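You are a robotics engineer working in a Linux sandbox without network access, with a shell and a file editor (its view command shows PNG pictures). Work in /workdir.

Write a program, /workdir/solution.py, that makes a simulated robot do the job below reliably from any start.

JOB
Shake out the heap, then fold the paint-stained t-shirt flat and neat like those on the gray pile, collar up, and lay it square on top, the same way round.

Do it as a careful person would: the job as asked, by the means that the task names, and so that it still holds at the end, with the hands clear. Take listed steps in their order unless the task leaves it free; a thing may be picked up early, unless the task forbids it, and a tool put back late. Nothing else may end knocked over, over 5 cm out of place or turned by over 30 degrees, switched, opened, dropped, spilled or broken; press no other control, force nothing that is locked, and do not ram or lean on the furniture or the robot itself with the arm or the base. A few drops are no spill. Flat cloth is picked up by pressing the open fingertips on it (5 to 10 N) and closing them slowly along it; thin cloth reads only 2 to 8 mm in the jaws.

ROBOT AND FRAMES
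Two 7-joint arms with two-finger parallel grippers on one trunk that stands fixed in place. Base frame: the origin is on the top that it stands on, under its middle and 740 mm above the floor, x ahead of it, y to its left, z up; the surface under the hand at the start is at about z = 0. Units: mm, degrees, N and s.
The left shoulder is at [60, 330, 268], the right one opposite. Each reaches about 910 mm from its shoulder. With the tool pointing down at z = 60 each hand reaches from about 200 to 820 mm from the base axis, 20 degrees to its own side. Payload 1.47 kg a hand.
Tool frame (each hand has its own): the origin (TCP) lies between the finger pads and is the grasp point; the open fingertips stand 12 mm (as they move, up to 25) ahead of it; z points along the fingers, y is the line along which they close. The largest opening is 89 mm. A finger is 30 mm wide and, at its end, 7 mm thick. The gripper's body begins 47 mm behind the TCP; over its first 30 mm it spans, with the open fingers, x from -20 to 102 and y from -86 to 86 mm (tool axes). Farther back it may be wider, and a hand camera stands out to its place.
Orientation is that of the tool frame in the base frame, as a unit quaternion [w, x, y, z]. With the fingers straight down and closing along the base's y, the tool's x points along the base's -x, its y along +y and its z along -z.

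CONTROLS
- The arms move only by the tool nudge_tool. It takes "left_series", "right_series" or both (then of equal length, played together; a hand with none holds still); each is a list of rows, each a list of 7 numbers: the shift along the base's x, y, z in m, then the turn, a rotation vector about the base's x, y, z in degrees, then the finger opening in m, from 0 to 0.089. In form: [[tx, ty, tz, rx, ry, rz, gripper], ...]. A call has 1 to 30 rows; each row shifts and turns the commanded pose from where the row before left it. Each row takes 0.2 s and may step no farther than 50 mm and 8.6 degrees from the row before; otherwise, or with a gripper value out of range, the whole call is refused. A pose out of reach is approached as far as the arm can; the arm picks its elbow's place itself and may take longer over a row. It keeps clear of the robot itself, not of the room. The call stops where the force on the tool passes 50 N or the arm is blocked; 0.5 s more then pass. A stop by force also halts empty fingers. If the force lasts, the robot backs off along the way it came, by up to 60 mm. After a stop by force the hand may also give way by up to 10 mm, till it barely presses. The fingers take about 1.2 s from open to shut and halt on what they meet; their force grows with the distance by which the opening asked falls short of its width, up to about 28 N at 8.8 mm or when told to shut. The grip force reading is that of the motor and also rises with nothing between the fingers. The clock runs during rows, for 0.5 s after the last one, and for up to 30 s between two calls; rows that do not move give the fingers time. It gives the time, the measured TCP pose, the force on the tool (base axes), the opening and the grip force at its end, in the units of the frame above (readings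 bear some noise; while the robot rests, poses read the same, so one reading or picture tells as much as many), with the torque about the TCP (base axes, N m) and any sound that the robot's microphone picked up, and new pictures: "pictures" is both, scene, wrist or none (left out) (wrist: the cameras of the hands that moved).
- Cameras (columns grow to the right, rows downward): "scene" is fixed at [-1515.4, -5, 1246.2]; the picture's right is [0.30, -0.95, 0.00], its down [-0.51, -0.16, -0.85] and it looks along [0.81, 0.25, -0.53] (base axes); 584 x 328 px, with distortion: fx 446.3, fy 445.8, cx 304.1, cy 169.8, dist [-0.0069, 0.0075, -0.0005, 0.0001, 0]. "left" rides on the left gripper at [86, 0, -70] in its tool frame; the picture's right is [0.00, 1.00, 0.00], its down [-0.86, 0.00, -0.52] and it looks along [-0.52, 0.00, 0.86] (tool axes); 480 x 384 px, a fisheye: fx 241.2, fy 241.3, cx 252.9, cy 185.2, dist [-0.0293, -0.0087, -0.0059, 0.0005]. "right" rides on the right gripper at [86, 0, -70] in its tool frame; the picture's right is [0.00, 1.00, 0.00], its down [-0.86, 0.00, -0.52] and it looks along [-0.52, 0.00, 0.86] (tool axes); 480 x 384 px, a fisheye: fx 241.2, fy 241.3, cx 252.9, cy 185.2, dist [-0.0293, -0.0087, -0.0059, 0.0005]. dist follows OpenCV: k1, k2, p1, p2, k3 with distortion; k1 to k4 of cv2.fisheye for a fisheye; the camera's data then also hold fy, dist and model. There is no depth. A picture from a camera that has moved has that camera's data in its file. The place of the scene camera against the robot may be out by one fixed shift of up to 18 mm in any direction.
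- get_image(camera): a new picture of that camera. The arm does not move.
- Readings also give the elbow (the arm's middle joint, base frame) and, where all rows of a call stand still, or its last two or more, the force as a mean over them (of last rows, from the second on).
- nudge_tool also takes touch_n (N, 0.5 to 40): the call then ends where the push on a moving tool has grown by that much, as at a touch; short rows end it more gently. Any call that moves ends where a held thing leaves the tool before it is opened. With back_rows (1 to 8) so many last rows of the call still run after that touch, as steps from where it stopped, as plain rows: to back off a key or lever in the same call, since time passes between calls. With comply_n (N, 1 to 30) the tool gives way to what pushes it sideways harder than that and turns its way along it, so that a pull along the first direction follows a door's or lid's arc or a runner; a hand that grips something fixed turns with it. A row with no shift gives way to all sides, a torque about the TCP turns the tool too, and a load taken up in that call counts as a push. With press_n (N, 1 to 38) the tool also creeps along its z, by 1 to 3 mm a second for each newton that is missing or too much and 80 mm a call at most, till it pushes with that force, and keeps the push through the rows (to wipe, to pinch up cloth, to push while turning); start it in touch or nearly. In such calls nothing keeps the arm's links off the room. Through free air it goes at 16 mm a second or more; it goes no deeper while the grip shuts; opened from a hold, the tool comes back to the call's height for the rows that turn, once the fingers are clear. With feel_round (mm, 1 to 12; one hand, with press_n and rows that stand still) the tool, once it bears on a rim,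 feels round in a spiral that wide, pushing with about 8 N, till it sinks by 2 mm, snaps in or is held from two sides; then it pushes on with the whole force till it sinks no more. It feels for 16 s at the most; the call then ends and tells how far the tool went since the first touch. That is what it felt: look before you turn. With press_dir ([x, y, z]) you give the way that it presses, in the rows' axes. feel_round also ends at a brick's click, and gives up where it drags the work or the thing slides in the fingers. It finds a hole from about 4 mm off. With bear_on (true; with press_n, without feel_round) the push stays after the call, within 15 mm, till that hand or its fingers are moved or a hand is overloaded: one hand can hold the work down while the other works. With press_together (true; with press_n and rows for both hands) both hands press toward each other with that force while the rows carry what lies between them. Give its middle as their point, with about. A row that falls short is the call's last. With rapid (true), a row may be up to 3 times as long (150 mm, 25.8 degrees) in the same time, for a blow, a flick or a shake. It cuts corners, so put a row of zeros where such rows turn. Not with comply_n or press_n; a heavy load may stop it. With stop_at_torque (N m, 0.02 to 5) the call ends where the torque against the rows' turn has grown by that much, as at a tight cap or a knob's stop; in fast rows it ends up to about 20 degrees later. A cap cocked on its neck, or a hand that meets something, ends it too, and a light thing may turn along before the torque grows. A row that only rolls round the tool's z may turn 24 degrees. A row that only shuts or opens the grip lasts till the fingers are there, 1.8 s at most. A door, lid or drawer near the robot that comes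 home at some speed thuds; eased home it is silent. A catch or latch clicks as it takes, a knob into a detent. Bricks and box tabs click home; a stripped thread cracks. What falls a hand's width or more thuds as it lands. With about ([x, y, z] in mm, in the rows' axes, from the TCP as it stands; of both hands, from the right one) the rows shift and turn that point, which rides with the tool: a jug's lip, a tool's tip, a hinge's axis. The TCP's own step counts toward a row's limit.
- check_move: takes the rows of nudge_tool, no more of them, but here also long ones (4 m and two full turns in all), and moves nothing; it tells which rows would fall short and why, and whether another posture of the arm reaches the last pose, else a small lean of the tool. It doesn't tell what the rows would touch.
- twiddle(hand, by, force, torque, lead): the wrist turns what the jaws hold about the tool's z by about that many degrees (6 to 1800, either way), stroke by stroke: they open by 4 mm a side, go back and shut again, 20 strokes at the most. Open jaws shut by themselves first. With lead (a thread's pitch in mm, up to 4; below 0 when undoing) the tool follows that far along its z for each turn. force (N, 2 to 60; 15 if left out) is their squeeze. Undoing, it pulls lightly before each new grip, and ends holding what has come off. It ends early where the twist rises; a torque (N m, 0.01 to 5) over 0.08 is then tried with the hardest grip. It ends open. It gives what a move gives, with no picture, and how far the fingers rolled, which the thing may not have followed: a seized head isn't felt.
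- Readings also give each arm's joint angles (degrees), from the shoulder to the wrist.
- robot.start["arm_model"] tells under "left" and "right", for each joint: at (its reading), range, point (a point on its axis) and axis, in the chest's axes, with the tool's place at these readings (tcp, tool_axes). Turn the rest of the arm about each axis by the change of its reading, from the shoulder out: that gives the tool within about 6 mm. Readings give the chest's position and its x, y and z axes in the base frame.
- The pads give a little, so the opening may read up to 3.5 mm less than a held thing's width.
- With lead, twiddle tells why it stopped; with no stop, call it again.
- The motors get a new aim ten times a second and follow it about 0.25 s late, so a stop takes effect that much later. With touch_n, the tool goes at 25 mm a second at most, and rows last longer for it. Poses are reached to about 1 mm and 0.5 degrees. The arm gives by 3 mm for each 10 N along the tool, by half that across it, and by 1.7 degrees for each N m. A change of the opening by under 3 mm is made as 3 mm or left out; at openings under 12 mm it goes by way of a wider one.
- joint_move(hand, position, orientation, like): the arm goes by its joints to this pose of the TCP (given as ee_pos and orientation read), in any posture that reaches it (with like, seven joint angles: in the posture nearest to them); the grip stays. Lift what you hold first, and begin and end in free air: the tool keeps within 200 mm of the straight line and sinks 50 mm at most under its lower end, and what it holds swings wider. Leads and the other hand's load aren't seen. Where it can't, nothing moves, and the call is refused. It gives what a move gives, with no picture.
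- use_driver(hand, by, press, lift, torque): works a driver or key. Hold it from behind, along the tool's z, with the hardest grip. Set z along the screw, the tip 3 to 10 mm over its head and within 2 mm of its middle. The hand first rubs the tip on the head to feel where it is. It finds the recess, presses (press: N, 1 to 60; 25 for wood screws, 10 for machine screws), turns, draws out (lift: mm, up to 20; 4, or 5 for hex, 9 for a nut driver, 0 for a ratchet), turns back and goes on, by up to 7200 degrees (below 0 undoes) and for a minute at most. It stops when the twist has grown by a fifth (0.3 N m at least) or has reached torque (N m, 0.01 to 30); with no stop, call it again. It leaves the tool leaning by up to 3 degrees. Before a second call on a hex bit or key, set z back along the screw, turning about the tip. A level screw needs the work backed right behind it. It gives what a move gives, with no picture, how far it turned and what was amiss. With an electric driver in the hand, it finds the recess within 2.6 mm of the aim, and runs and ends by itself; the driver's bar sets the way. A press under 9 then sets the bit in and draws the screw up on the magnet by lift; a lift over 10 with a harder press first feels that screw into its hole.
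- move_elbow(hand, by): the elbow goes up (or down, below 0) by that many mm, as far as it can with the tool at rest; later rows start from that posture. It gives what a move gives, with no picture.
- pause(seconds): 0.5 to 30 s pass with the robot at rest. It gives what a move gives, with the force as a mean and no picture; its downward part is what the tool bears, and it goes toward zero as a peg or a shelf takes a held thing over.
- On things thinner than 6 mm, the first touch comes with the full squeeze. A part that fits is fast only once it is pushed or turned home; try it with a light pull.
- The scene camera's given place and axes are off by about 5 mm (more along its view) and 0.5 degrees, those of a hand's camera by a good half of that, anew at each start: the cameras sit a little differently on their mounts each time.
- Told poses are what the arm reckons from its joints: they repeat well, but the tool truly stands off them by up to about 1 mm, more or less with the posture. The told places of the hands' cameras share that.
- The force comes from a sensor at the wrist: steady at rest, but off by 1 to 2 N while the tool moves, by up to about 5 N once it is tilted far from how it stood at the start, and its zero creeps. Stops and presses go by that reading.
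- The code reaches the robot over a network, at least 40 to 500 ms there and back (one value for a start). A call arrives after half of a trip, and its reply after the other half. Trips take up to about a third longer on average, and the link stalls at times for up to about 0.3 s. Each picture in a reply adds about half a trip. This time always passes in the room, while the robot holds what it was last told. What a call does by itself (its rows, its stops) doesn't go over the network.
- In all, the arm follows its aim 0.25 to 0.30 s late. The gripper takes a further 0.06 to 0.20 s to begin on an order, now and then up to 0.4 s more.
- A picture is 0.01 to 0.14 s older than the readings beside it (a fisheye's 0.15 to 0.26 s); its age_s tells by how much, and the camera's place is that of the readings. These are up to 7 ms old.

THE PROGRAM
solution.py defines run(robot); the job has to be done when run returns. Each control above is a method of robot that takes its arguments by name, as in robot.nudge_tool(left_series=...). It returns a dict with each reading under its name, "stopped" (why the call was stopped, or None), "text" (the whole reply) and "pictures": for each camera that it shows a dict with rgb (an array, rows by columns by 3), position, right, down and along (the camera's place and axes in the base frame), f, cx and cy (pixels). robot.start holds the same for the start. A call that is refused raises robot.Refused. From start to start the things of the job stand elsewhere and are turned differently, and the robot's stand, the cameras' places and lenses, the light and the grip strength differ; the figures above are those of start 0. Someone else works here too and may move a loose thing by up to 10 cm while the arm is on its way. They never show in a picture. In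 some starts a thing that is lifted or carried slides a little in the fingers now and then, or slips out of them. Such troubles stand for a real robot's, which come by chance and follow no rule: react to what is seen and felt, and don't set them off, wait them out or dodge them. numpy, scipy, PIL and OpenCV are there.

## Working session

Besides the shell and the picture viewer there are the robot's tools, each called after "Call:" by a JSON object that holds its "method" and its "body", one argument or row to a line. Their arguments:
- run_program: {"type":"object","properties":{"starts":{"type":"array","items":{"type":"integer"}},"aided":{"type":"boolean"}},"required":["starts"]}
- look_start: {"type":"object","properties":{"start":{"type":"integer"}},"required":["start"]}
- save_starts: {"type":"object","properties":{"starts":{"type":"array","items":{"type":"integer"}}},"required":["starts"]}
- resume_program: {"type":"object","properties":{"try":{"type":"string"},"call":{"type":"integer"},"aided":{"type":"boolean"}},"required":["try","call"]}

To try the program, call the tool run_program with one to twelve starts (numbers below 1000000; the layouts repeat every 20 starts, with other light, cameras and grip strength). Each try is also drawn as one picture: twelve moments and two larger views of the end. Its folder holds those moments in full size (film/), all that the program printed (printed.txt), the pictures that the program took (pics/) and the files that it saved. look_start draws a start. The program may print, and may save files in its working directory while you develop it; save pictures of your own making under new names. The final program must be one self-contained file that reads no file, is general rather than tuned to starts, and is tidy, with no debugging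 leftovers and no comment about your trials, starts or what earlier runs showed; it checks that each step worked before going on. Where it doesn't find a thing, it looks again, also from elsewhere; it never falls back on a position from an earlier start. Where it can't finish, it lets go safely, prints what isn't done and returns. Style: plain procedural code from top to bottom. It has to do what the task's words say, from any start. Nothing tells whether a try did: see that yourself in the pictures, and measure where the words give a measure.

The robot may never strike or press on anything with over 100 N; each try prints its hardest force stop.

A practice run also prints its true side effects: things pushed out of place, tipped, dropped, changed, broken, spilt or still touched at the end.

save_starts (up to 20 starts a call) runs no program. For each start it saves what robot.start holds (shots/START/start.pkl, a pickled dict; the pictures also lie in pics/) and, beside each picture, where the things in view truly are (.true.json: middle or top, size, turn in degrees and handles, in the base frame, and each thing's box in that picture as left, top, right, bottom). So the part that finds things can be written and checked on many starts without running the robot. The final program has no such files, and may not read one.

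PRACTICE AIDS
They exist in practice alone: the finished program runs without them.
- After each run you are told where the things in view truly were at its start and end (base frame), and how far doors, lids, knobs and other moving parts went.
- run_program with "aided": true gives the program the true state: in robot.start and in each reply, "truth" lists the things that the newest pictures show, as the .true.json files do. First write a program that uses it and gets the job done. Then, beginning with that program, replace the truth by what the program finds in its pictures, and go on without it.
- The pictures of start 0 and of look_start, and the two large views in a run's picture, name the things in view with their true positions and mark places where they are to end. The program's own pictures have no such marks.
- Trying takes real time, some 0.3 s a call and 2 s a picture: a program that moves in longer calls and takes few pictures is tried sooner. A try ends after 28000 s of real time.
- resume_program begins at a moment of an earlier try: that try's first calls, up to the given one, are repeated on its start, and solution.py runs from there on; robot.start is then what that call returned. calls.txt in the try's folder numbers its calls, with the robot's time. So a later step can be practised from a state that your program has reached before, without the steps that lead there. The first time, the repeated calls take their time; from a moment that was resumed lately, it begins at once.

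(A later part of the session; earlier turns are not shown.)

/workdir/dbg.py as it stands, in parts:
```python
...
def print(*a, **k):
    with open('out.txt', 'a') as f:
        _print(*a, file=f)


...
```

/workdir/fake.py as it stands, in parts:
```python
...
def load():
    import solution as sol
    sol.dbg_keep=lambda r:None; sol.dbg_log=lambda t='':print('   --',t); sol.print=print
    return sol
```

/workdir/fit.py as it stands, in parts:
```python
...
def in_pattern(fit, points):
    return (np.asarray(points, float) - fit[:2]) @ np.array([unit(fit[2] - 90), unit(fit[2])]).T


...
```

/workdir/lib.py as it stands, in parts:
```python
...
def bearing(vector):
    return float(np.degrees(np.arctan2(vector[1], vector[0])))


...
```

```bash
cd /workdir; python rd.py runs/025_start* runs/024_start* 2>&1 | sed -e 's/  */ /g' | cut -c1-150
```

```text
===== runs/025_start62
#32 gap 713 l(4.2) S1:13 r(4.6) H1:17 low S2(y247,d454) H2(y297,d301) | rb45/149 Tleft714
#46 gap 518 l(4.6) S2:10 r(4.2) H1:18 low S1(y353,d651) H2(y-44,d438) | HELD0.0 2932.0 FOLDED rb87/519
#101 gap 696 l(4.9) H1:16 r(4.2) S1:26 low S2(y487,d451) N(y136,d309) | rb133/420 Tleft697
#116 gap 674 l(4.6) S2:19 r(4.2) S1:25 low H2(y116,d523) H1(y576,d519) | rb177/309 Tright674
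#129 gap 732 l(4.6) S2:18 r(4.6) H2:13 low S1(y209,d442) H1(y295,d344) | rb50/33 Tleft732
#143 gap 482 l(4.6) S1:5 r(4.6) H2:13 low S2(y293,d644) H1(y36,d406) | HELD3460.0 11280.0 FOLDED rb90/500
#205 gap 619 l(3.0) H2:18 r(5.3) S2:23 low S1(y359,d430) N(y47,d281) | rb142/90 Tleft620
#218 gap 569 l(3.4) S1:28 r(5.3) S2:27 low H2(y403,d498) H1(y51,d439) | rb177/76 Tright569
#236 gap 738 l(3.4) S1:27 r(2.7) H1:20 low S2(y275,d494) H2(y267,d318) | rb45/44 Tleft739
===== runs/025_start64
#33 gap 718 l(5.6) S2:6 r(4.5) H2:12 low S1(y229,d461) N(y569,d318) | rb41/20 Tleft718
#48 gap 530 l(4.5) S1:8 r(4.5) H2:13 low S2(y320,d641) H1(y33,d416) | HELD672.0 4004.0 FOLDED rb88/576
===== runs/025_start65
#30 gap 668 l(4.8) S1:66,N:128 r(4.3) H1:9 low S2(y346,d351) H2(y271,d339) | rb0/0 Tleft669
#44 gap 497 l(4.1) S2:5 r(4.1) H1:10 low S1(y356,d645) H2(y-45,d442) | HELD1420.0 7116.0 FOLDED rb94/396
#147 gap 688 l(2.9) S1:25 r(6.7) S2:7,H1:36 low H2(y275,d333) N(y334,d114) | rb179/296 Tright689
#162 gap 671 l(2.9) S1:24 r(6.7) H1:14 low S2(y128,d428) N(y485,d325) | rb35/79 Tleft671
#177 gap 432 l(4.8) S2:8 r(6.5) H1:14 low S1(y264,d638) H2(y104,d396) | HELD3388.0 7484.0 FOLDED
===== runs/025_start66
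#32 gap 642 l(5.6) S1:18,H2:32 r(3.9) S2:7 low H1(y444,d280) N(y343,d101) | rb0/0 Tleft643 FAIL no cloth within reach of the l
#72 gap 679 l(5.9) N:96 r(3.1) H2:27 low S1(y380,d337) H1(y234,d327) | rb45/10 Tleft680
#85 gap 417 l(4.8) H1:20 r(3.1) H2:31 low N(y209,d637) S1(y22,d548) | rb16/41
#109 gap 696 l(3.1) N:7 r(2.8) H2:28 low H1(y103,d336) S2(y643,d297) | rb120/47 Tleft696
#122 gap 388 l(3.6) H1:15 r(2.8) H2:30 low N(y185,d615) S1(y66,d496) | rb14/93 Tleft388
#142 gap 684 l(4.5) S2:112 r(2.8) H2:29 low S1(y349,d380) H1(y181,d242) | FAIL the shirt does not open out
#179 gap 669 l(4.5) S1:20 r(2.8) S2:15 low H1(y149,d510) H2(y597,d489) | rb1/202 Tright669
#195 gap 719 l(4.5) S1:19 r(3.9) H1:14 low S2(y231,d441) N(y579,d313) | rb50/12 Tleft719
===== runs/025_start67
#30 gap 634 l(6.9) H2:28 r(4.5) S2:16 low S1(y572,d322) H1(y412,d316) | rb148/116 Tleft634
#43 gap 564 l(4.5) S1:104 r(4.5) S2:17 low H2(y504,d561) H1(y58,d521) | rb179/307 Tright564
#56 gap 688 l(3.9) S1:104 r(3.9) H1:26 low S2(y263,d374) H2(y234,d372) | rb51/26 Tleft688
#69 gap 439 l(4.5) H2:12 r(3.9) H1:24 low N(y175,d628) S1(y430,d533) | HELD16000.0 10596.0 rb16/337 Tright440
#88 gap 752 l(3.9) H2:9 r(4.5) S2:5 low S1(y441,d449) H1(y421,d309) | FAIL the shirt does not open out
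#134 gap 606 l(6.3) H2:20,S1:25 r(4.5) S2:19 low H1(y441,d245) N(y279,d107) | rb0/0 Tleft606 FAIL no cloth within reach of the l
#184 gap 653 l(3.9) H2:16 r(7.2) S2:87 low H1(y538,d107) N(y109,d94) | rb126/29 Tleft653
#197 gap 478 l(3.9) S1:7 r(6.9) S2:91 low H1(y32,d565) H2(y461,d524) | HELD14848.0 15296.0 rb20/397 Tright478
===== runs/025_start70
#32 gap 710 l(4.8) S1:7 r(4.8) H1:17 low S2(y242,d466) N(y582,d317) | rb44/109 Tleft711
#46 gap 526 l(3.5) S2:8 r(4.5) H1:19 low S1(y358,d646) H2(y-53,d418) | HELD516.0 4328.0 FOLDED rb94/367
#150 gap 699 l(4.5) H1:2 r(4.0) S1:6 low S2(y478,d465) N(y137,d326) | rb137/322 Tleft700
#163 gap 644 l(4.8) S2:11 r(4.0) S1:6 low H1(y537,d525) H2(y79,d500) | rb177/214 Tright644
#176 gap 755 l(4.5) S2:10 r(4.0) H2:9 low S1(y229,d425) H1(y306,d333) | rb48/63 Tleft755
#190 gap 461 l(4.0) S1:4 r(4.0) H2:11 low S2(y294,d655) H1(y53,d420) | HELD3992.0 15840.0 FOLDED rb86/419
===== runs/025_start73
#41 gap 654 l(5.8) N:34,S1:46 r(6.4) H1:19 low H2(y285,d327) S2(y417,d266) | rb0/0 Tleft655 FAIL no cloth within reach of the l
#81 gap 651 l(3.8) H1:4 r(6.4) S1:64 low H2(y435,d347) N(y125,d100) | rb0/0 Tleft652
#94 gap 524 l(3.8) H2:3 r(6.4) S1:64 low S2(y132,d472) H1(y528,d437) | rb93/56 Tleft524
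#107 gap 599 l(2.9) H1:74 r(6.1) S1:62 low S2(y372,d347) H2(y342,d345) | rb0/0 Tleft600
#121 gap 508 l(3.5) S2:18 r(6.1) S1:54 low H1(y413,d511) H2(y153,d430) | rb4/268 Tright508
#140 gap 680 l(3.5) S2:17 r(5.8) H2:30 low S1(y221,d491) N(y532,d303) | FAIL the shirt does not open out
#178 gap 687 l(4.8) H1:28 r(3.5) S1:11 low S2(y536,d408) N(y180,d327) | rb143/250 Tleft687
===== runs/025_start74
#32 gap 659 l(4.0) S1:24 r(4.7) H1:17 low S2(y211,d466) N(y548,d327) | rb40/150 Tleft659
#46 gap 482 l(4.0) S2:32 r(4.7) H1:17 low S1(y321,d629) H2(y38,d388) | HELD3104.0 6624.0 FOLDED rb89/389
#149 gap 594 l(6.5) H2:26 r(5.3) N:91 low S1(y235,d353) H1(y543,d227) | rb142/30 Tleft594
#162 gap 410 l(3.1) S1:10 r(4.7) N:57 low H1(y50,d617) H2(y370,d536) | rb29/516
#183 gap 557 l(3.7) H2:165 r(4.7) N:59 low S1(y120,d330) H1(y558,d234) | rb0/0 Tleft558 FAIL no cloth within reach of the l
===== runs/025_start75
#32 gap 702 l(3.6) H2:9 r(6.4) S2:21 low S1(y442,d444) H1(y407,d322) | rb135/339 Tleft702
#46 gap 652 l(4.4) S1:6 r(6.0) S2:23 low H1(y74,d526) H2(y525,d523) | rb0/247 Tright652
#59 gap 739 l(4.4) S1:7 r(3.6) H1:20 low S2(y190,d428) H2(y289,d351) | rb46/70 Tleft739
#73 gap 457 l(3.6) S2:18 r(3.6) H1:21 low S1(y314,d646) H2(y95,d426) | HELD4824.0 11272.0 rb91/192 Tleft458
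#92 gap 736 l(4.0) S1:4 r(3.2) H1:22 low S2(y157,d403) H2(y293,d335) | FAIL the shirt does not open out
#128 gap 639 l(2.8) S1:16 r(4.8) S2:14 low H1(y107,d488) H2(y555,d477) | rb0/226 Tright640
#142 gap 744 l(2.8) S1:18 r(4.0) H1:13 low S2(y238,d442) N(y586,d331) | rb36/15 Tleft744
#156 gap 511 l(3.6) S2:13 r(4.0) H1:13 low S1(y353,d646) H2(y-73,d403) | HELD544.0 3932.0 FOLDED rb89/443
===== runs/025_start76
#35 gap 645 l(4.3) S1:4,H2:35 r(5.1) S2:10 low H1(y401,d336) N(y341,d130) | rb88/72 Tleft646
#46 gap 448 l(3.9) H1:23 r(4.7) S2:9 low S1(y368,d387) N(y202,d314) | rb0/0 Tleft448 FAIL no cloth within reach of the l
#95 gap 679 l(5.9) H1:25 r(7.0) S1:112 low S2(y377,d333) H2(y463,d321) | rb0/0 Tleft680
#108 gap 507 l(5.1) S2:13 r(6.6) S1:117 low H2(y49,d588) H1(y499,d526) | HELD12244.0 12692.0 rb25/848 Tleft507
#125 gap 700 l(3.5) H1:38 r(6.6) N:106,S1:114 low S2(y307,d374) H2(y471,d322) | rb0/0 Tleft700
#141 gap 521 l(3.5) S2:13 r(6.6) S1:107,N:128 low H1(y428,d531) H2(y155,d475) | HELD18000.0 18228.0 rb7/432 Tright521
#157 gap 724 l(3.5) S2:14 r(5.5) H2:31 low S1(y225,d486) N(y539,d307) | FAIL the shirt does not open out
#194 gap 586 l(6.6) S2:51,N:128 r(5.9) H2:30 low H1(y216,d386) S1(y217,d324) | rb45/27 Tleft587
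===== runs/025_start77
#33 gap 658 l(4.4) H2:9 r(5.1) S2:12 low H1(y416,d304) S1(y542,d91) | rb0/0 Tleft659 FAIL no cloth within reach of the l
#73 gap 691 l(4.4) S1:28 r(4.1) H1:7 low S2(y247,d418) H2(y269,d285) | rb113/23 Tleft691
#87 gap 488 l(4.1) S2:9 r(3.7) H1:7 low S1(y305,d639) H2(y79,d369) | HELD200.0 10512.0 FOLDED rb91/202
#188 gap 676 l(5.4) S2:7 r(4.8) S1:17 low H2(y130,d517) H1(y593,d503) | rb0/274 Tright677
#200 gap 709 l(5.1) S2:7 r(4.1) H2:12 low S1(y223,d442) H1(y306,d332) | rb47/15 Tleft709
#214 gap 475 l(4.1) S1:8 r(4.1) H2:12 low S2(y318,d653) H1(y-35,d411) | HELD112.0 5852.0 FOLDED
===== runs/025_start78
#58 gap 728 l(5.1) S1:7 r(4.5) H1:10 low S2(y226,d479) N(y568,d334) | rb41/33 Tleft728
#74 gap 512 l(3.8) S2:8 r(4.5) H1:10 low S1(y314,d639) H2(y-25,d359) | HELD1296.0 15452.0 FOLDED rb90/245
#158 gap 696 l(3.5) H2:8 r(6.1) S2:16 low S1(y465,d479) N(y114,d335) | rb138/439 Tleft697
#171 gap 657 l(3.5) S1:22 r(5.1) S2:16 low H2(y542,d513) H1(y95,d509) | rb179/334 Tright658
#186 gap 740 l(3.5) S1:19 r(3.5) H1:6 low S2(y203,d409) H2(y297,d332) | rb50/65 Tleft741
#201 gap 432 l(4.8) S2:17 r(3.5) H1:8 low S1(y297,d647) H2(y103,d428) | HELD8876.0 12592.0 rb91/334 Tleft432
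#220 gap 719 l(3.8) S1:3 r(3.5) H1:9 low S2(y145,d381) H2(y286,d325) | FAIL the shirt does not open out
===== runs/024_start40
===== runs/024_start42
#34 gap 720 l(4.8) S1:26 r(3.5) H1:20 low S2(y265,d443) H2(y301,d296) | rb42/44 Tleft721
===== runs/024_start44
#31 gap 674 l(4.7) S1:18 r(4.7) H1:20 low S2(y226,d470) N(y562,d312) | rb43/169 Tleft675
===== runs/024_start46
#32 gap 607 l(5.5) S1:23 r(3.9) S2:16 low H1(y105,d512) H2(y540,d492) | rb179/316 Tright607
===== runs/024_start50
#34 gap 724 l(5.5) S1:9 r(3.9) H1:12 low S2(y209,d479) N(y561,d340) | rb45/114 Tleft725
===== runs/024_start53
===== runs/024_start56
===== runs/024_start59
#32 gap 743 l(3.7) S1:11 r(4.3) H1:25 low S2(y221,d473) N(y568,d333) | rb42/59 Tleft743
```

```bash
cd /workdir; cat pv6.py; grep -h -A14 "   short" runs/026_start88/out.txt | cut -c1-220
```

```text
"""python pv6.py RUN... : the first n outcome pictures of each run in the pile's own frame, with the true box."""
import sys, glob, json, os, numpy as np, cv2, vis, solution as sol
def rect(f, box, z):
    p=vis.load(f); A,B=np.meshgrid(np.arange(220,-220,-1.5),np.arange(195,-195,-1.5),indexing='ij')
    P=box[:2]+A[...,None]*sol.unit(box[2])+B[...,None]*sol.unit(box[2]+90)
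    u,v,_=sol.project(p,np.dstack([P,np.full_like(A,z)]))
    im=cv2.remap(p['rgb'],u.astype(np.float32),v.astype(np.float32),cv2.INTER_CUBIC).astype(np.float32)
    g=np.median(im[110:200,90:170].reshape(-1,3),0); im=np.clip((im/g-1)*260+165,0,255).astype(np.uint8)
    for m,c in ((0,(255,255,0)),(25,(255,0,0))):
        cv2.rectangle(im,(int((195-143-m)/1.5),int((220-186-m)/1.5)),(int((195+143+m)/1.5),int((220+186+m)/1.5)),c,1)
    return im
rows=[]
for d in sys.argv[1:]:
    st=int(d.split('start')[-1].split('_')[0])
    T=json.load(open('shots/%d/pics/000_scene.true.json'%(st%20)))['things']; t=max((t for t in T if 'folded' in t['name']),key=lambda t:t['centre'][2])
    box=np.array([*t['centre'][:2],t['yaw']-90])
    log=[json.loads(l) for l in open(d+'/log.jsonl')]
    files=sorted(f for f in glob.glob(d+'/pics/*.png') if not os.path.basename(f).startswith('000_') and 'scene' not in f)
    ent=[e for e in log if e['call']>0 and e['shots'] and e['shots']!=['scene']]
    if len(files)>len(ent)+1: files=files[len(files)-len(ent):]
    fm={e['call']:(f,e) for f,e in zip(files,ent)}; ims=[]
    for g in sorted(glob.glob(d+'/d*_end.png'))[:6]:
        c=int(os.path.basename(g)[1:4]); f,e=fm[c]
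        im=rect(f,box,60); cv2.putText(im,'%d #%d'%(st,c),(4,14),0,0.5,(255,255,0),1); ims.append(im)
        for x in e.get('truth',[]):
            if 'paint' in x['name']: print(st,c,'corners',np.round(sol.in_pattern(box,np.array(x['corners'])[:,:2])).astype(int).tolist(),'top',x['top_z'],'own',np.round(sol.in_pattern(box,np.array(x['own_corners']+[x['neck']])[:,:2])).astype(int).tolist(),[ (np.array(y['centre'][:2])-t['centre'][:2]).tolist() for y in e['truth'] if 'folded' in y['name']][:1])
    while len(ims)<6: ims.append(ims[0]*0)
    rows.append(np.hstack(ims))
for k in range(0,len(rows),4): vis.save('v/m%s.png'%(k//4 or ''),np.vstack(rows[k:k+4]))
   short 0.0
hanging #90 t=194.1 wall=3370 | l [267, 616, 418] w=6.6 ff=19 F=[-0.9, -2.0, -0.1] | r [214, 459, 418] w=6.6 ff=12 F=[0.9, 1.9, -0.9]
   truth #91 [[235, 481, 136], [279, 631, 108], [217, 515, 172], [249, 531, 166], [216, 561, 90]] open 0.07 top 446.0 up
down #92 t=199.4 wall=3504 | l [577, 513, 72] w=6.6 ff=19 F=[-0.8, -0.3, 0.4] | r [524, 355, 72] w=6.6 ff=13 F=[-0.6, 0.3, 2.4]
done #94 t=204.4 wall=3559 | l [363, 483, 490] w=88.9 ff=0 F=[-0.3, 0.2, 0.3] | r [430, -130, 480] w=88.9 ff=0 F=[0.2, 0.0, 0.0]
   truth #95 [[297, 470, 60], [361, 623, 64], [315, 495, 72], [323, 508, 53], [259, 563, 50]] open 0.28 top 92.0 down
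   collar -30.0 -8.0 0.59 over [25. 23.]
stroked #97 t=210.8 wall=3655 | l [305, 428, 65] w=70.6 ff=0 F=[0.7, 0.9, 1.1] | r [430, -130, 480] w=88.9 ff=0 F=[0.2, -0.1, -0.1]
   truth #99 [[293, 460, 62], [359, 622, 63], [313, 483, 70], [322, 506, 52], [257, 550, 50]] open 0.28 top 90.0 down
   collar -12.0 -4.0 0.57 over [19. 22.]
stroked #101 t=220.5 wall=3783 | l [306, 427, 63] w=70.6 ff=0 F=[0.4, 1.2, 1.7] | r [430, -130, 480] w=88.9 ff=0 F=[0.2, -0.2, -0.1]
   truth #103 [[292, 455, 61], [359, 622, 63], [312, 479, 70], [321, 505, 52], [256, 545, 50]] open 0.28 top 92.0 down
   collar -6.0 -4.0 0.59 over [15. 22.]
   ribs 160 179
   lab force 3.0
```

```bash
cd /workdir; python pv6.py runs/026_start{88,99,83,82,90,91,95} | cut -c1-200; for s in 88 99 83 82 90 91 95; do grep -m1 "^pile" runs/026_start$s/out.txt; grep -m1 -A3 "   short" runs/026_start$s/out.txt | cut -c1-200; done
```

```text
88 95 corners [[124, -156], [133, 170], [-122, 175], [-153, -134]] top 92.0 own [[48, -94], [-117, -84], [19, -86], [4, -82], [-27, -161]] []
88 99 corners [[135, -155], [134, 171], [-119, 174], [-152, -121]] top 90.0 own [[59, -95], [-116, -85], [31, -84], [6, -82], [-14, -158]] []
88 103 corners [[131, -160], [135, 171], [-118, 173], [-148, -123]] top 92.0 own [[64, -94], [-116, -85], [35, -83], [7, -83], [-9, -158]] []
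88 107 corners [[134, -154], [133, 170], [-120, 176], [-145, -138]] top 89.0 own [[59, -95], [-123, -86], [30, -83], [3, -83], [-22, -160]] []
88 111 corners [[142, -153], [135, 171], [-118, 174], [-151, -123]] top 91.0 own [[67, -94], [-121, -86], [40, -82], [6, -84], [-10, -158]] []
88 116 corners [[142, -155], [135, 169], [-116, 160], [-124, -136]] top 93.0 own [[74, -93], [-122, -92], [56, -71], [13, -90], [14, -154]] []
99 113 corners [[-168, -149], [102, -178], [131, 170], [-103, 183]] top 88.0 own [[60, -82], [-55, -83], [-9, -120], [-5, -86], [-29, -186]] []
99 118 corners [[-162, -142], [129, -178], [132, 170], [-116, 160]] top 89.0 own [[76, -86], [-49, -85], [10, -120], [-3, -87], [-5, -185]] []
99 122 corners [[-160, -153], [115, -178], [131, 171], [-117, 161]] top 88.0 own [[70, -85], [-59, -86], [1, -119], [-7, -89], [-20, -185]] []
99 126 corners [[-163, -140], [127, -179], [132, 170], [-116, 160]] top 89.0 own [[79, -86], [-50, -87], [13, -120], [-1, -89], [-7, -186]] []
99 131 corners [[-153, -142], [122, -179], [134, 168], [-111, 153]] top 95.0 own [[87, -88], [-47, -89], [30, -121], [2, -91], [11, -172]] []
83 108 corners [[-150, -147], [115, -147], [114, 170], [-135, 175]] top 92.0 own [[59, -96], [-75, -111], [-5, -97], [10, -76], [-21, -165]] []
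83 113 corners [[-157, -134], [133, -142], [114, 171], [-140, 159]] top 90.0 own [[67, -96], [-74, -112], [2, -97], [17, -79], [-3, -161]] []
83 117 corners [[-155, -140], [145, -141], [115, 172], [-136, 155]] top 95.0 own [[72, -97], [-72, -112], [6, -97], [21, -79], [8, -159]] []
83 121 corners [[-159, -138], [142, -141], [115, 172], [-138, 156]] top 94.0 own [[71, -97], [-78, -111], [5, -98], [20, -80], [4, -159]] []
83 126 corners [[-159, -137], [124, -145], [113, 171], [-140, 154]] top 92.0 own [[69, -97], [-84, -113], [5, -98], [18, -79], [-10, -158]] []
82 111 corners [[-140, -154], [120, -173], [128, 178], [-115, 172]] top 88.0 own [[72, -97], [-38, -77], [-11, -98], [-15, -89], [-18, -179]] []
82 116 corners [[-146, -142], [133, -172], [130, 179], [-114, 169]] top 90.0 own [[75, -97], [-36, -80], [-4, -97], [-10, -87], [-7, -176]] []
82 120 corners [[-143, -143], [137, -171], [131, 179], [-112, 169]] top 90.0 own [[76, -98], [-35, -80], [-3, -98], [-9, -88], [-3, -176]] []
82 124 corners [[-157, -130], [141, -170], [132, 180], [-113, 165]] top 93.0 own [[78, -97], [-33, -79], [1, -97], [-6, -87], [3, -175]] []
82 129 corners [[121, -174], [131, 173], [-116, 166], [-162, -127]] top 91.0 own [[76, -98], [-40, -80], [-10, -101], [-10, -87], [-20, -169]] []
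90 112 corners [[-188, -134], [86, -175], [107, 155], [-143, 166]] top 94.0 own [[62, -114], [-47, -92], [-37, -114], [-26, -97], [-62, -177]] []
90 117 corners [[-168, -146], [137, -174], [112, 162], [-132, 146]] top 92.0 own [[116, -109], [-16, -100], [19, -117], [6, -100], [-4, -179]] []
90 121 corners [[-161, -161], [134, -171], [112, 161], [-134, 150]] top 93.0 own [[111, -110], [-28, -103], [4, -118], [0, -102], [-18, -181]] []
90 125 corners [[-161, -154], [151, -171], [112, 163], [-132, 147]] top 92.0 own [[125, -109], [-17, -103], [20, -120], [6, -101], [5, -183]] []
90 130 corners [[-140, -164], [160, -163], [113, 160], [-126, 135]] top 94.0 own [[136, -109], [-11, -105], [41, -119], [10, -102], [17, -167]] []
91 210 corners [[111, -152], [117, 167], [-131, 166], [-153, -145]] top 90.0 own [[94, -98], [-65, -120], [-5, -98], [0, -55], [-19, -159]] []
91 214 corners [[141, -148], [118, 169], [-129, 159], [-155, -143]] top 89.0 own [[115, -99], [-64, -120], [5, -98], [2, -54], [-2, -161]] []
91 218 corners [[130, -149], [115, 169], [-137, 157], [-158, -144]] top 88.0 own [[113, -98], [-71, -119], [-3, -96], [-4, -53], [-18, -161]] []
91 222 corners [[148, -147], [117, 170], [-136, 156], [-149, -147]] top 89.0 own [[121, -98], [-69, -120], [4, -97], [1, -54], [-4, -162]] []
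91 227 corners [[150, -147], [118, 168], [-130, 142], [-151, -144]] top 95.0 own [[132, -98], [-68, -120], [10, -96], [1, -54], [19, -151]] []
95 213 corners [[-169, -140], [71, -171], [110, 157], [-142, 169]] top 97.0 own [[41, -100], [-78, -100], [-16, -86], [-4, -73], [-56, -165]] []
95 217 corners [[-143, -142], [125, -167], [121, 153], [-134, 142]] top 101.0 own [[89, -100], [-66, -105], [37, -89], [13, -75], [-2, -163]] []
95 221 corners [[-149, -140], [123, -166], [121, 153], [-133, 145]] top 100.0 own [[87, -100], [-71, -103], [33, -90], [11, -76], [-7, -166]] []
95 225 corners [[-155, -137], [126, -157], [120, 154], [-135, 148]] top 97.0 own [[84, -101], [-79, -103], [29, -90], [8, -76], [-19, -168]] []
95 229 corners [[-144, -140], [131, -165], [122, 155], [-132, 142]] top 100.0 own [[95, -100], [-70, -105], [45, -89], [16, -77], [0, -167]] []
95 234 corners [[-128, -150], [139, -164], [124, 154], [-131, 138]] top 103.0 own [[104, -103], [-65, -104], [63, -83], [17, -76], [20, -160]] []
pile [413. 483. -18. 356. 281.]
   short 0.0
hanging #90 t=194.1 wall=3370 | l [267, 616, 418] w=6.6 ff=19 F=[-0.9, -2.0, -0.1] | r [214, 459, 418] w=6.6 ff=12 F=[0.9, 1.9, -0.9]
   truth #91 [[235, 481, 136], [279, 631, 108], [217, 515, 172], [249, 531, 166], [216, 561, 90]] open 0.07 top 446.0 up
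down #92 t=199.4 wall=3504 | l [577, 513, 72] w=6.6 ff=19 F=[-0.8, -0.3, 0.4] | r [524, 355, 72] w=6.6 ff=13 F=[-0.6, 0.3, 2.4]
pile [415. 369.   6. 358. 293.]
   short 0.0
hanging #108 t=219.2 wall=3697 | l [226, 429, 418] w=6.8 ff=12 F=[-0.3, -2.3, 0.1] | r [244, 264, 418] w=6.0 ff=18 F=[-0.1, 2.1, -0.9]
   truth #109 [[265, 307, 146], [251, 406, 125], [206, 344, 138], [239, 352, 157], [205, 369, 72]] open 0.08 top 445.0 up
down #110 t=223.6 wall=3798 | l [551, 465, 72] w=7.2 ff=12 F=[-0.8, -2.0, 0.5] | r [569, 300, 72] w=6.0 ff=17 F=[-0.2, 1.9, 0.9]
pile [424. 461.  21. 352. 282.]
   short 38.0
hanging #101 t=226.9 wall=3771 | l [227, 460, 418] w=6.3 ff=18 F=[0.3, -1.7, -0.2] | r [287, 305, 418] w=6.3 ff=22 F=[-0.4, 1.5, -1.2]
   truth #102 [[299, 352, 124], [253, 453, 114], [246, 378, 161], [262, 384, 188], [209, 374, 103]] open 0.08 top 445.0 up
down #103 t=231.0 wall=3870 | l [496, 565, 72] w=6.3 ff=19 F=[-0.1, -1.8, 0.8] | r [556, 410, 72] w=6.3 ff=22 F=[-1.1, 2.1, 0.6]
pile [425. 337.   7. 356. 285.]
   short 0.0
hanging #106 t=237.4 wall=4046 | l [234, 392, 418] w=6.8 ff=22 F=[-0.2, -1.0, -0.3] | r [255, 228, 418] w=6.5 ff=14 F=[-0.1, 1.0, -1.4]
   truth #107 [[266, 270, 141], [255, 360, 128], [221, 310, 158], [230, 324, 152], [227, 328, 75]] open 0.08 top 445.0 up
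down #108 t=242.5 wall=4178 | l [558, 434, 72] w=6.8 ff=22 F=[-0.2, -0.4, 0.1] | r [579, 270, 72] w=6.5 ff=14 F=[-0.7, 0.5, -0.4]
pile [434. 511.  16. 352. 283.]
   short 74.0
hanging #105 t=241.5 wall=4034 | l [239, 515, 418] w=7.1 ff=21 F=[1.2, -2.8, -0.5] | r [286, 356, 418] w=6.5 ff=20 F=[-0.9, 3.2, -0.8]
   truth #106 [[301, 388, 134], [270, 482, 112], [234, 447, 154], [262, 445, 177], [234, 459, 94]] open 0.07 top 446.0 up
down #107 t=245.6 wall=4141 | l [481, 588, 72] w=7.1 ff=21 F=[0.2, -2.0, 0.4] | r [529, 428, 72] w=6.5 ff=20 F=[-2.2, 1.5, 4.2]
pile [426. 498. -10. 354. 280.]
   short 0.0
hanging #205 t=391.4 wall=7292 | l [255, 609, 418] w=6.5 ff=21 F=[-1.2, -4.1, -0.1] | r [230, 445, 418] w=6.5 ff=22 F=[0.3, 4.1, -1.2]
   truth #206 [[236, 468, 136], [265, 579, 113], [223, 505, 175], [249, 515, 199], [194, 533, 107]] open 0.08 top 450.0 up
down #207 t=395.7 wall=7403 | l [578, 561, 72] w=6.5 ff=22 F=[-1.8, -2.5, 0.2] | r [554, 397, 72] w=6.5 ff=22 F=[-1.5, 2.6, 2.0]
pile [440. 479.  13. 352. 284.]
   short 38.0
hanging #206 t=398.2 wall=6955 | l [246, 507, 418] w=7.6 ff=20 F=[0.0, -3.9, -0.5] | r [281, 344, 418] w=7.1 ff=21 F=[-0.6, 3.5, -1.1]
   truth #207 [[286, 398, 139], [274, 487, 111], [227, 403, 188], [265, 422, 186], [225, 440, 100]] open 0.08 top 451.0 up
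down #208 t=402.2 wall=7054 | l [528, 568, 72] w=7.6 ff=20 F=[0.0, -3.4, 0.4] | r [564, 406, 72] w=7.1 ff=21 F=[-1.1, 3.2, 1.4]
```

```bash
cd /workdir; python - <<'E'
import json
T=json.load(open('shots/8/pics/000_scene.true.json'))
print({k:v for k,v in T.items() if k!='things'})
for t in T['things']:
    if 'shirt' in t['name'] or 'fold' in t['name'] or 'pile' in t['name']: print(t)
log=[json.loads(l) for l in open('runs/026_start88/log.jsonl')]
for e in log:
    if e['call'] in (103,):
        for t in e['truth']:
            if 'shirt' in t['name']: print(t)
E
ls runs/026_start88; cat runs/026_start88/printed.txt | tail -20
```

```text
{'time_s': 0.0}
{'name': 'paint-stained t-shirt', 'centre': [230.0, 40.0, 40.0], 'corners': [[92.0, 83.0, 9.0], [200.0, -71.0, 18.0], [370.0, 16.0, 2.0], [273.0, 143.0, 5.0]], 'top_z': 131.0, 'own_corners': [[98.0, 90.0, 2.0], [230.0, 47.0, 1.0], [137.0, -30.0, 2.0], [166.0, 118.0, 1.0]], 'lies_open': 0.13, 'neck': [370.0, 16.0, 2.0], 'box': [396, 167, 458, 222]}
{'name': 'folded gray t-shirt', 'centre': [402.0, 485.0, 38.0], 'size': [286.0, 372.0, 20.0], 'yaw': 71.0, 'tilt': 0, 'foot_top_z': [29.0, 48.0], 'box': [276, 126, 335, 182]}
{'name': 'folded gray t-shirt', 'centre': [405.0, 487.0, 19.0], 'size': [286.0, 372.0, 20.0], 'yaw': 70.0, 'tilt': 0, 'foot_top_z': [9.0, 29.0], 'box': [276, 161, 335, 185]}
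{'name': 'shirt board', 'centre': [401.0, 489.0, 5.0], 'size': [270.0, 330.0, 9.0], 'yaw': 71.0, 'tilt': 0, 'foot_top_z': [0.0, 9.0], 'box': [272, 164, 335, 191]}
{'name': 'paint-stained t-shirt', 'centre': [418.0, 474.0, 63.0], 'corners': [[208.0, 413.0, 55.0], [520.0, 302.0, 64.0], [604.0, 540.0, 70.0], [334.0, 665.0, 61.0]], 'top_z': 92.0, 'own_corners': [[292.0, 455.0, 61.0], [359.0, 622.0, 63.0], [312.0, 479.0, 70.0], [321.0, 505.0, 52.0]], 'lies_open': 0.28, 'neck': [256.0, 545.0, 50.0]}
calls.txt
d009_tip.png
d016_tip.png
d023_drawn.png
d024_tip.png
d035_laid.png
d037_tip.png
d049_held.png
d053_flat.png
d069_flat.png
d083_strip.png
d095_end.png
d099_end.png
d103_end.png
d107_end.png
d111_end.png
d116_end.png
d131_tip.png
d138_tip.png
d145_drawn.png
d146_tip.png
d157_laid.png
d159_tip.png
d171_laid.png
d173_tip.png
d184_laid.png
d186_tip.png
d198_held.png
d202_flat.png
d217_flat.png
d230_flat.png
film
film.png
log.jsonl
out.txt
pics
printed.txt
solution.py
.3, 4.6] | r [299, -433, 12] w=3.9 ff=28 F=[0.2, 2.1, 0.2]
   truth #229 [[372, -426, 7], [618, -376, 3], [640, 171, 1], [393, 128, 9], [260, 236, 2]] open 0.73 top 26.0 up
   ribs 100 645
   flat fit [ 389. -418.  100.] 0.0 stains 1104.0 layout [ 412. -430.  101.]
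   hem top -5.0 659 -5.0
TIME CAP
```

View /workdir/v/m.png

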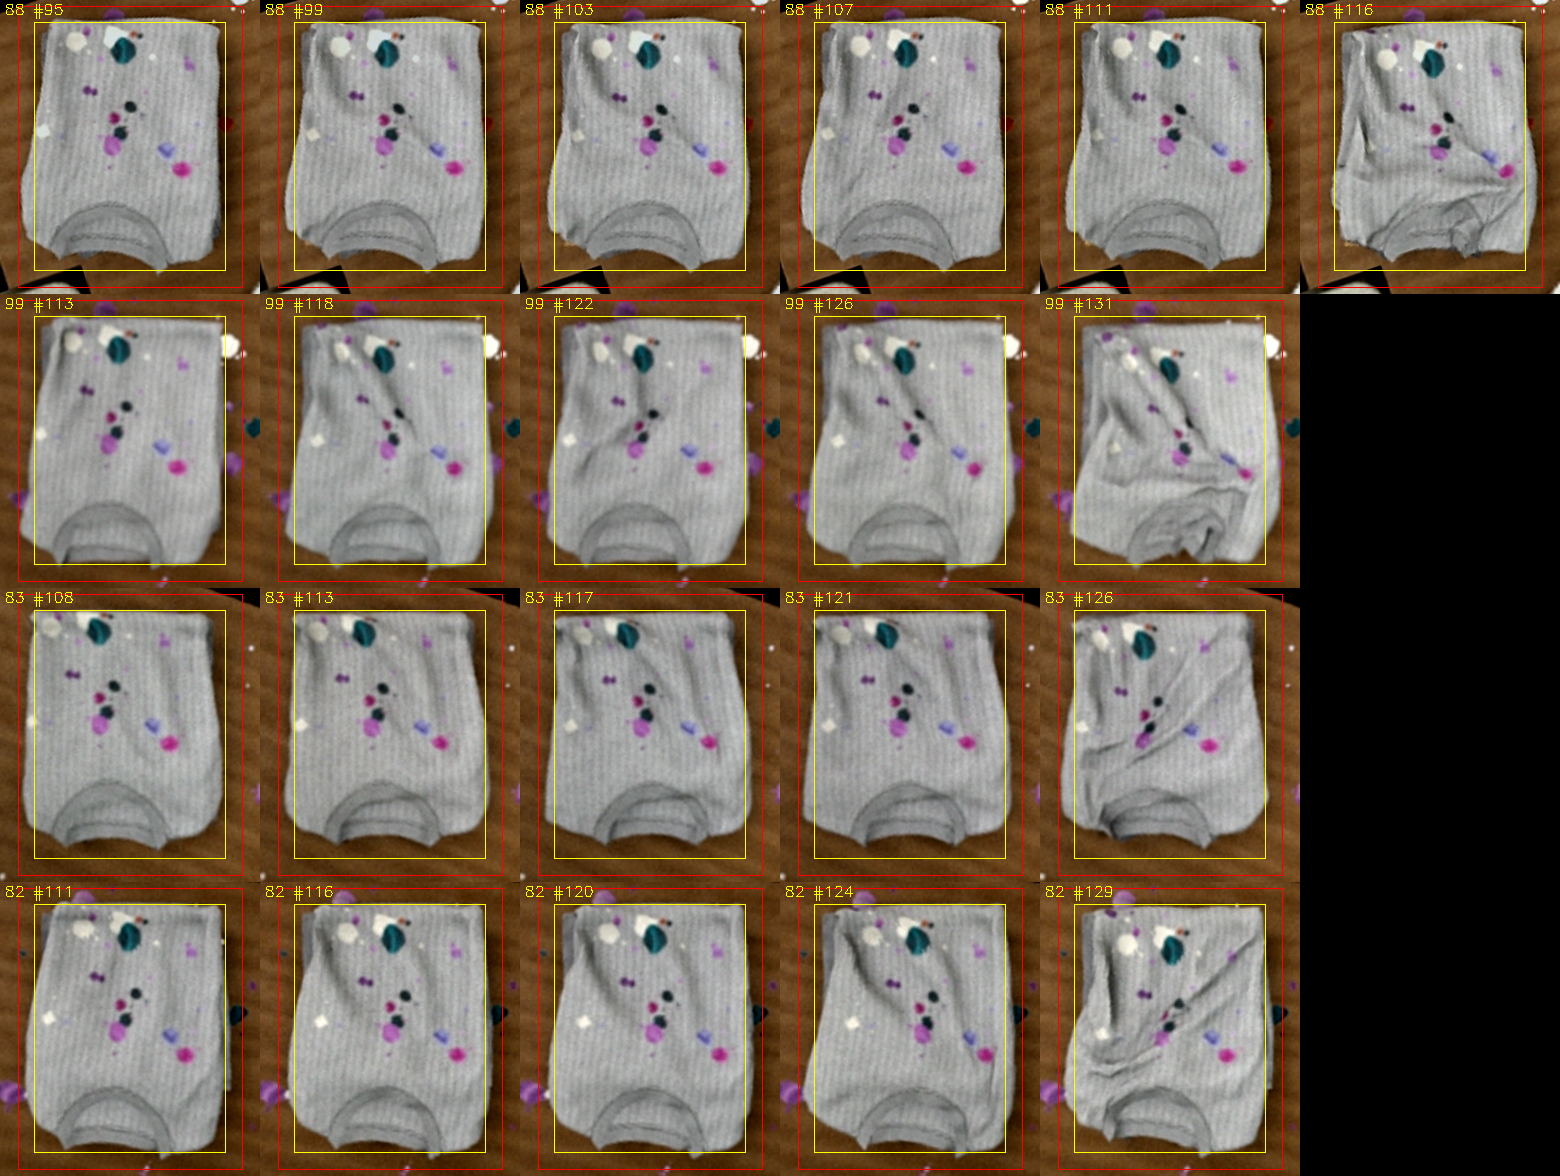

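```bash
cd /workdir; cat > t16.py <<'E'
import sys,json,re,numpy as np, solution as sol
for d in sys.argv[1:]:
    txt=open(d+'/out.txt').read(); log=[json.loads(l) for l in open(d+'/log.jsonl')]
    for m in re.finditer(r'hanging #(\d+)',txt):
        c=int(m[1]); e=[x for x in log if x['call']==c+1][0]; p=e['pose']
        L,R=np.array(p['left']),np.array(p['right']); mid=(L[:2]+R[:2])/2; ax=sol.bearing(L[:2]-R[:2])-90; box=np.r_[mid,ax]
        t=[x for x in e.get('truth',[]) if 'paint' in x['name']]
        if not t: continue
        t=t[0]; f=lambda P:[[*np.round(sol.in_pattern(box,q[:2])).astype(int).tolist(),int(q[2]-L[2])] for q in np.array(P)]
        print(d[5:],'lean',L[4:6],R[4:6],'w',log[c]['left_gripper_width'],log[c]['right_gripper_width'],'\n   centre',f([t['centre']]),'corners',f(t['corners']),'own',f(t['own_corners']),'neck',f([t['neck']]))
E
python t16.py runs/026_start* runs/025_start*
```

```text
026_start82 lean [0. 0.] [ 2.5 20. ] w 6.8 6.5 
   centre [[-4, 0, -152]] corners [[-152, -43, -310], [110, -36, -102], [105, 51, -274], [-145, 15, -282]] own [[43, 16, -277], [-48, 17, -290], [-3, -23, -260], [-16, -12, -266]] neck [[-20, -15, -343]]
026_start83 lean [0. 0.] [ 7.5 32.5] w 6.3 6.3 
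   centre [[-2, 1, -146]] corners [[-133, -51, -273], [120, -30, -75], [51, 85, -282], [-122, 35, -289]] own [[44, 28, -294], [-67, 22, -304], [1, -12, -257], [1, 5, -230]] neck [[-9, -48, -315]]
026_start88 lean [0. 0.] [17.5 57.5] w 6.6 6.6 
   centre [[0, -4, -148]] corners [[100, -55, -122], [96, 43, -55], [-129, 33, -298], [-123, -74, -291]] own [[55, 13, -282], [-101, 7, -310], [29, -15, -246], [3, 10, -252]] neck [[-15, -31, -328]]
026_start90 lean [0. 0.] [10. 40.] w 7.1 6.5 
   centre [[-5, 0, -146]] corners [[-143, -57, -287], [108, -38, -86], [105, 39, -280], [-154, -7, -272]] own [[57, 23, -284], [-42, 20, -306], [-19, -24, -264], [-9, 2, -241]] neck [[-30, -21, -324]]
026_start91 lean [0. 0.] [15. 55.] w 6.5 6.5 
   centre [[-1, -7, -139]] corners [[95, -56, -75], [105, 53, -265], [-111, 32, -215], [-128, -59, -302]] own [[59, 2, -282], [-55, 14, -305], [25, -16, -243], [11, 8, -219]] neck [[1, -49, -311]]
026_start95 lean [0. 0.] [10.  37.5] w 7.6 7.1 
   centre [[-3, 0, -139]] corners [[-141, -43, -267], [102, -55, -303], [102, 42, -96], [-130, 12, -16]] own [[32, 16, -279], [-58, 23, -307], [14, -41, -230], [4, 1, -232]] neck [[-22, -35, -318]]
026_start99 lean [0. 0.] [10.  22.5] w 6.8 6.0 
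   centre [[-7, 0, -154]] corners [[-135, -79, -308], [107, -32, -185], [104, 48, -204], [-119, 37, -236]] own [[42, 25, -272], [-58, 22, -293], [-1, -29, -280], [-5, 5, -261]] neck [[-26, -27, -346]]
025_start64 lean [0. 0.] [10.  37.5] w 7.3 6.4 
   centre [[-1, -4, -143]] corners [[104, -43, -45], [122, 11, -15], [-110, 27, -170], [-126, -52, -305]] own [[19, 15, -292], [-61, -1, -307], [29, -19, -231], [13, 28, -233]] neck [[-9, -42, -319]]
025_start65 lean [0. 0.] [ 7.5 37.5] w 7.2 7.2 
   centre [[3, -5, -144]] corners [[-102, -71, -262], [85, -73, -298], [101, 36, -50], [-119, 29, -295]] own [[70, -11, -281], [-95, 12, -307], [34, -25, -258], [29, 31, -221]] neck [[14, -62, -317]]
025_start70 lean [0. 0.] [12.5 37.5] w 6.8 6.5 
   centre [[-4, -3, -148]] corners [[-152, -28, -286], [121, -31, -235], [105, 48, -170], [-127, 47, -289]] own [[55, 5, -294], [-80, 16, -297], [-14, -27, -288], [11, 3, -240]] neck [[27, -49, -320]]
025_start75 lean [0. 0.] [10.  37.5] w 6.4 6.0 
   centre [[3, -1, -139]] corners [[-111, -48, -250], [82, -71, -285], [111, 37, -39], [-112, 29, -300]] own [[45, 2, -294], [-56, 28, -304], [52, -30, -236], [-1, 31, -201]] neck [[18, -61, -308]]
025_start77 lean [0. 0.] [ 7.5 57.5] w 6.5 6.8 
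   centre [[5, -5, -148]] corners [[120, -77, -272], [114, 39, -242], [-123, 31, -292], [-112, -42, -249]] own [[84, -15, -273], [-78, 21, -306], [4, 8, -256], [-2, 28, -254]] neck [[15, 2, -319]]
```

```bash
cd /workdir; ls old; diff <(sed -n '/^WAIST/,/^def collar_offset/p;' runs/025_start64/solution.py | head -60) <(sed -n '/^WAIST/,/^def collar_offset/p' job.py); grep -n "^FOLD" runs/025_start64/solution.py
```

```text
act.py
arm.py
arm2.py
arm_022.py
arm_023.py
arm_025.py
arm_026.py
e.py
fake.py
fit.py
fit_023.py
job2.py
job_015.py
job_018.py
job_022.py
job_023.py
job_025.py
job_025b.py
job_026.py
lib.py
lib_025.py
see.py
see_023.py
see_025.py
1a2
> SPAN = 83.0
8,9c9,10
< def pinch_waist(fit, half):
<     """Pinch the strip at its waist, half that far to either side, so that each hand has the flap beneath as well."""
---
> def pinch_waist(fit):
>     """Pinch the strip at its waist, at either side, so that each hand has the flap beneath as well."""
12c13
<         paths = {hand: pinch_path(hand, on_shirt(fit, (SIDE[hand] * half, WAIST)), fit[2] - 90, 66 + 6 * attempt, -3.5 - attempt, above=150) for hand in hands}
---
>         paths = {hand: pinch_path(hand, on_shirt(fit, (SIDE[hand] * SPAN, WAIST)), fit[2] - 90, 66 + 6 * attempt, -3.5 - attempt, above=150) for hand in hands}
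20c21
< def lay_on_pile(fit, half):
---
> def lay_on_pile(fit):
22c23
<     pile, end, short = S['pile'], S['pile'][3] / 2 - 44, 0.0
---
>     pile, end, short = S['pile'], S['pile'][3] / 2 - 33, 0.0
25c26
<         return tuple(at((*middle + SIDE[hand] * half * unit(axis + 90), z), axis + 90) for hand in HANDS)
---
>         return tuple(at((*middle + SIDE[hand] * SPAN * unit(axis + 90), z), axis + 90) for hand in HANDS)
47,60c48
< def lies_square(before, after):
<     """Whether the pile now has smooth cloth on top, in line with it, and nothing reaches far over its edges."""
<     pile, (image, seen) = S['pile'], top_view(after, PILE_TOP + 10)
<     new = not_wood(image, seen) & ~morph(not_wood(*top_view(before, PILE_TOP + 10)), cv2.MORPH_DILATE, 4)
<     offsets = np.abs(in_pattern(pile[:3], points_of(morph(new, cv2.MORPH_OPEN, 4))))
<     over = offsets[offsets.max(1) < 400].max(0, initial=0) - pile[:2:-1] / 2
<     axis = ribs(dict(image=image, cloth=polygon(box_corners(pile))), seen)
<     print('   over', over, 'axis', axis, pile[2])  #D
<     dbg_draw(dict(image=image, known=seen, cloth=new), 'end', lines=[box_corners(pile)])  #D
<     return (over < [19, 27]).all() and axis is not None and abs(wrap(axis - pile[2], 180)) < 9
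< 
< 
< def stack(fit, breadth):
<     """Look for the pile anew and lay the strip on it, folded in half; whether it then lies square."""
---
> def collar_offset(before, after):
763:FOLD = 118.0
```

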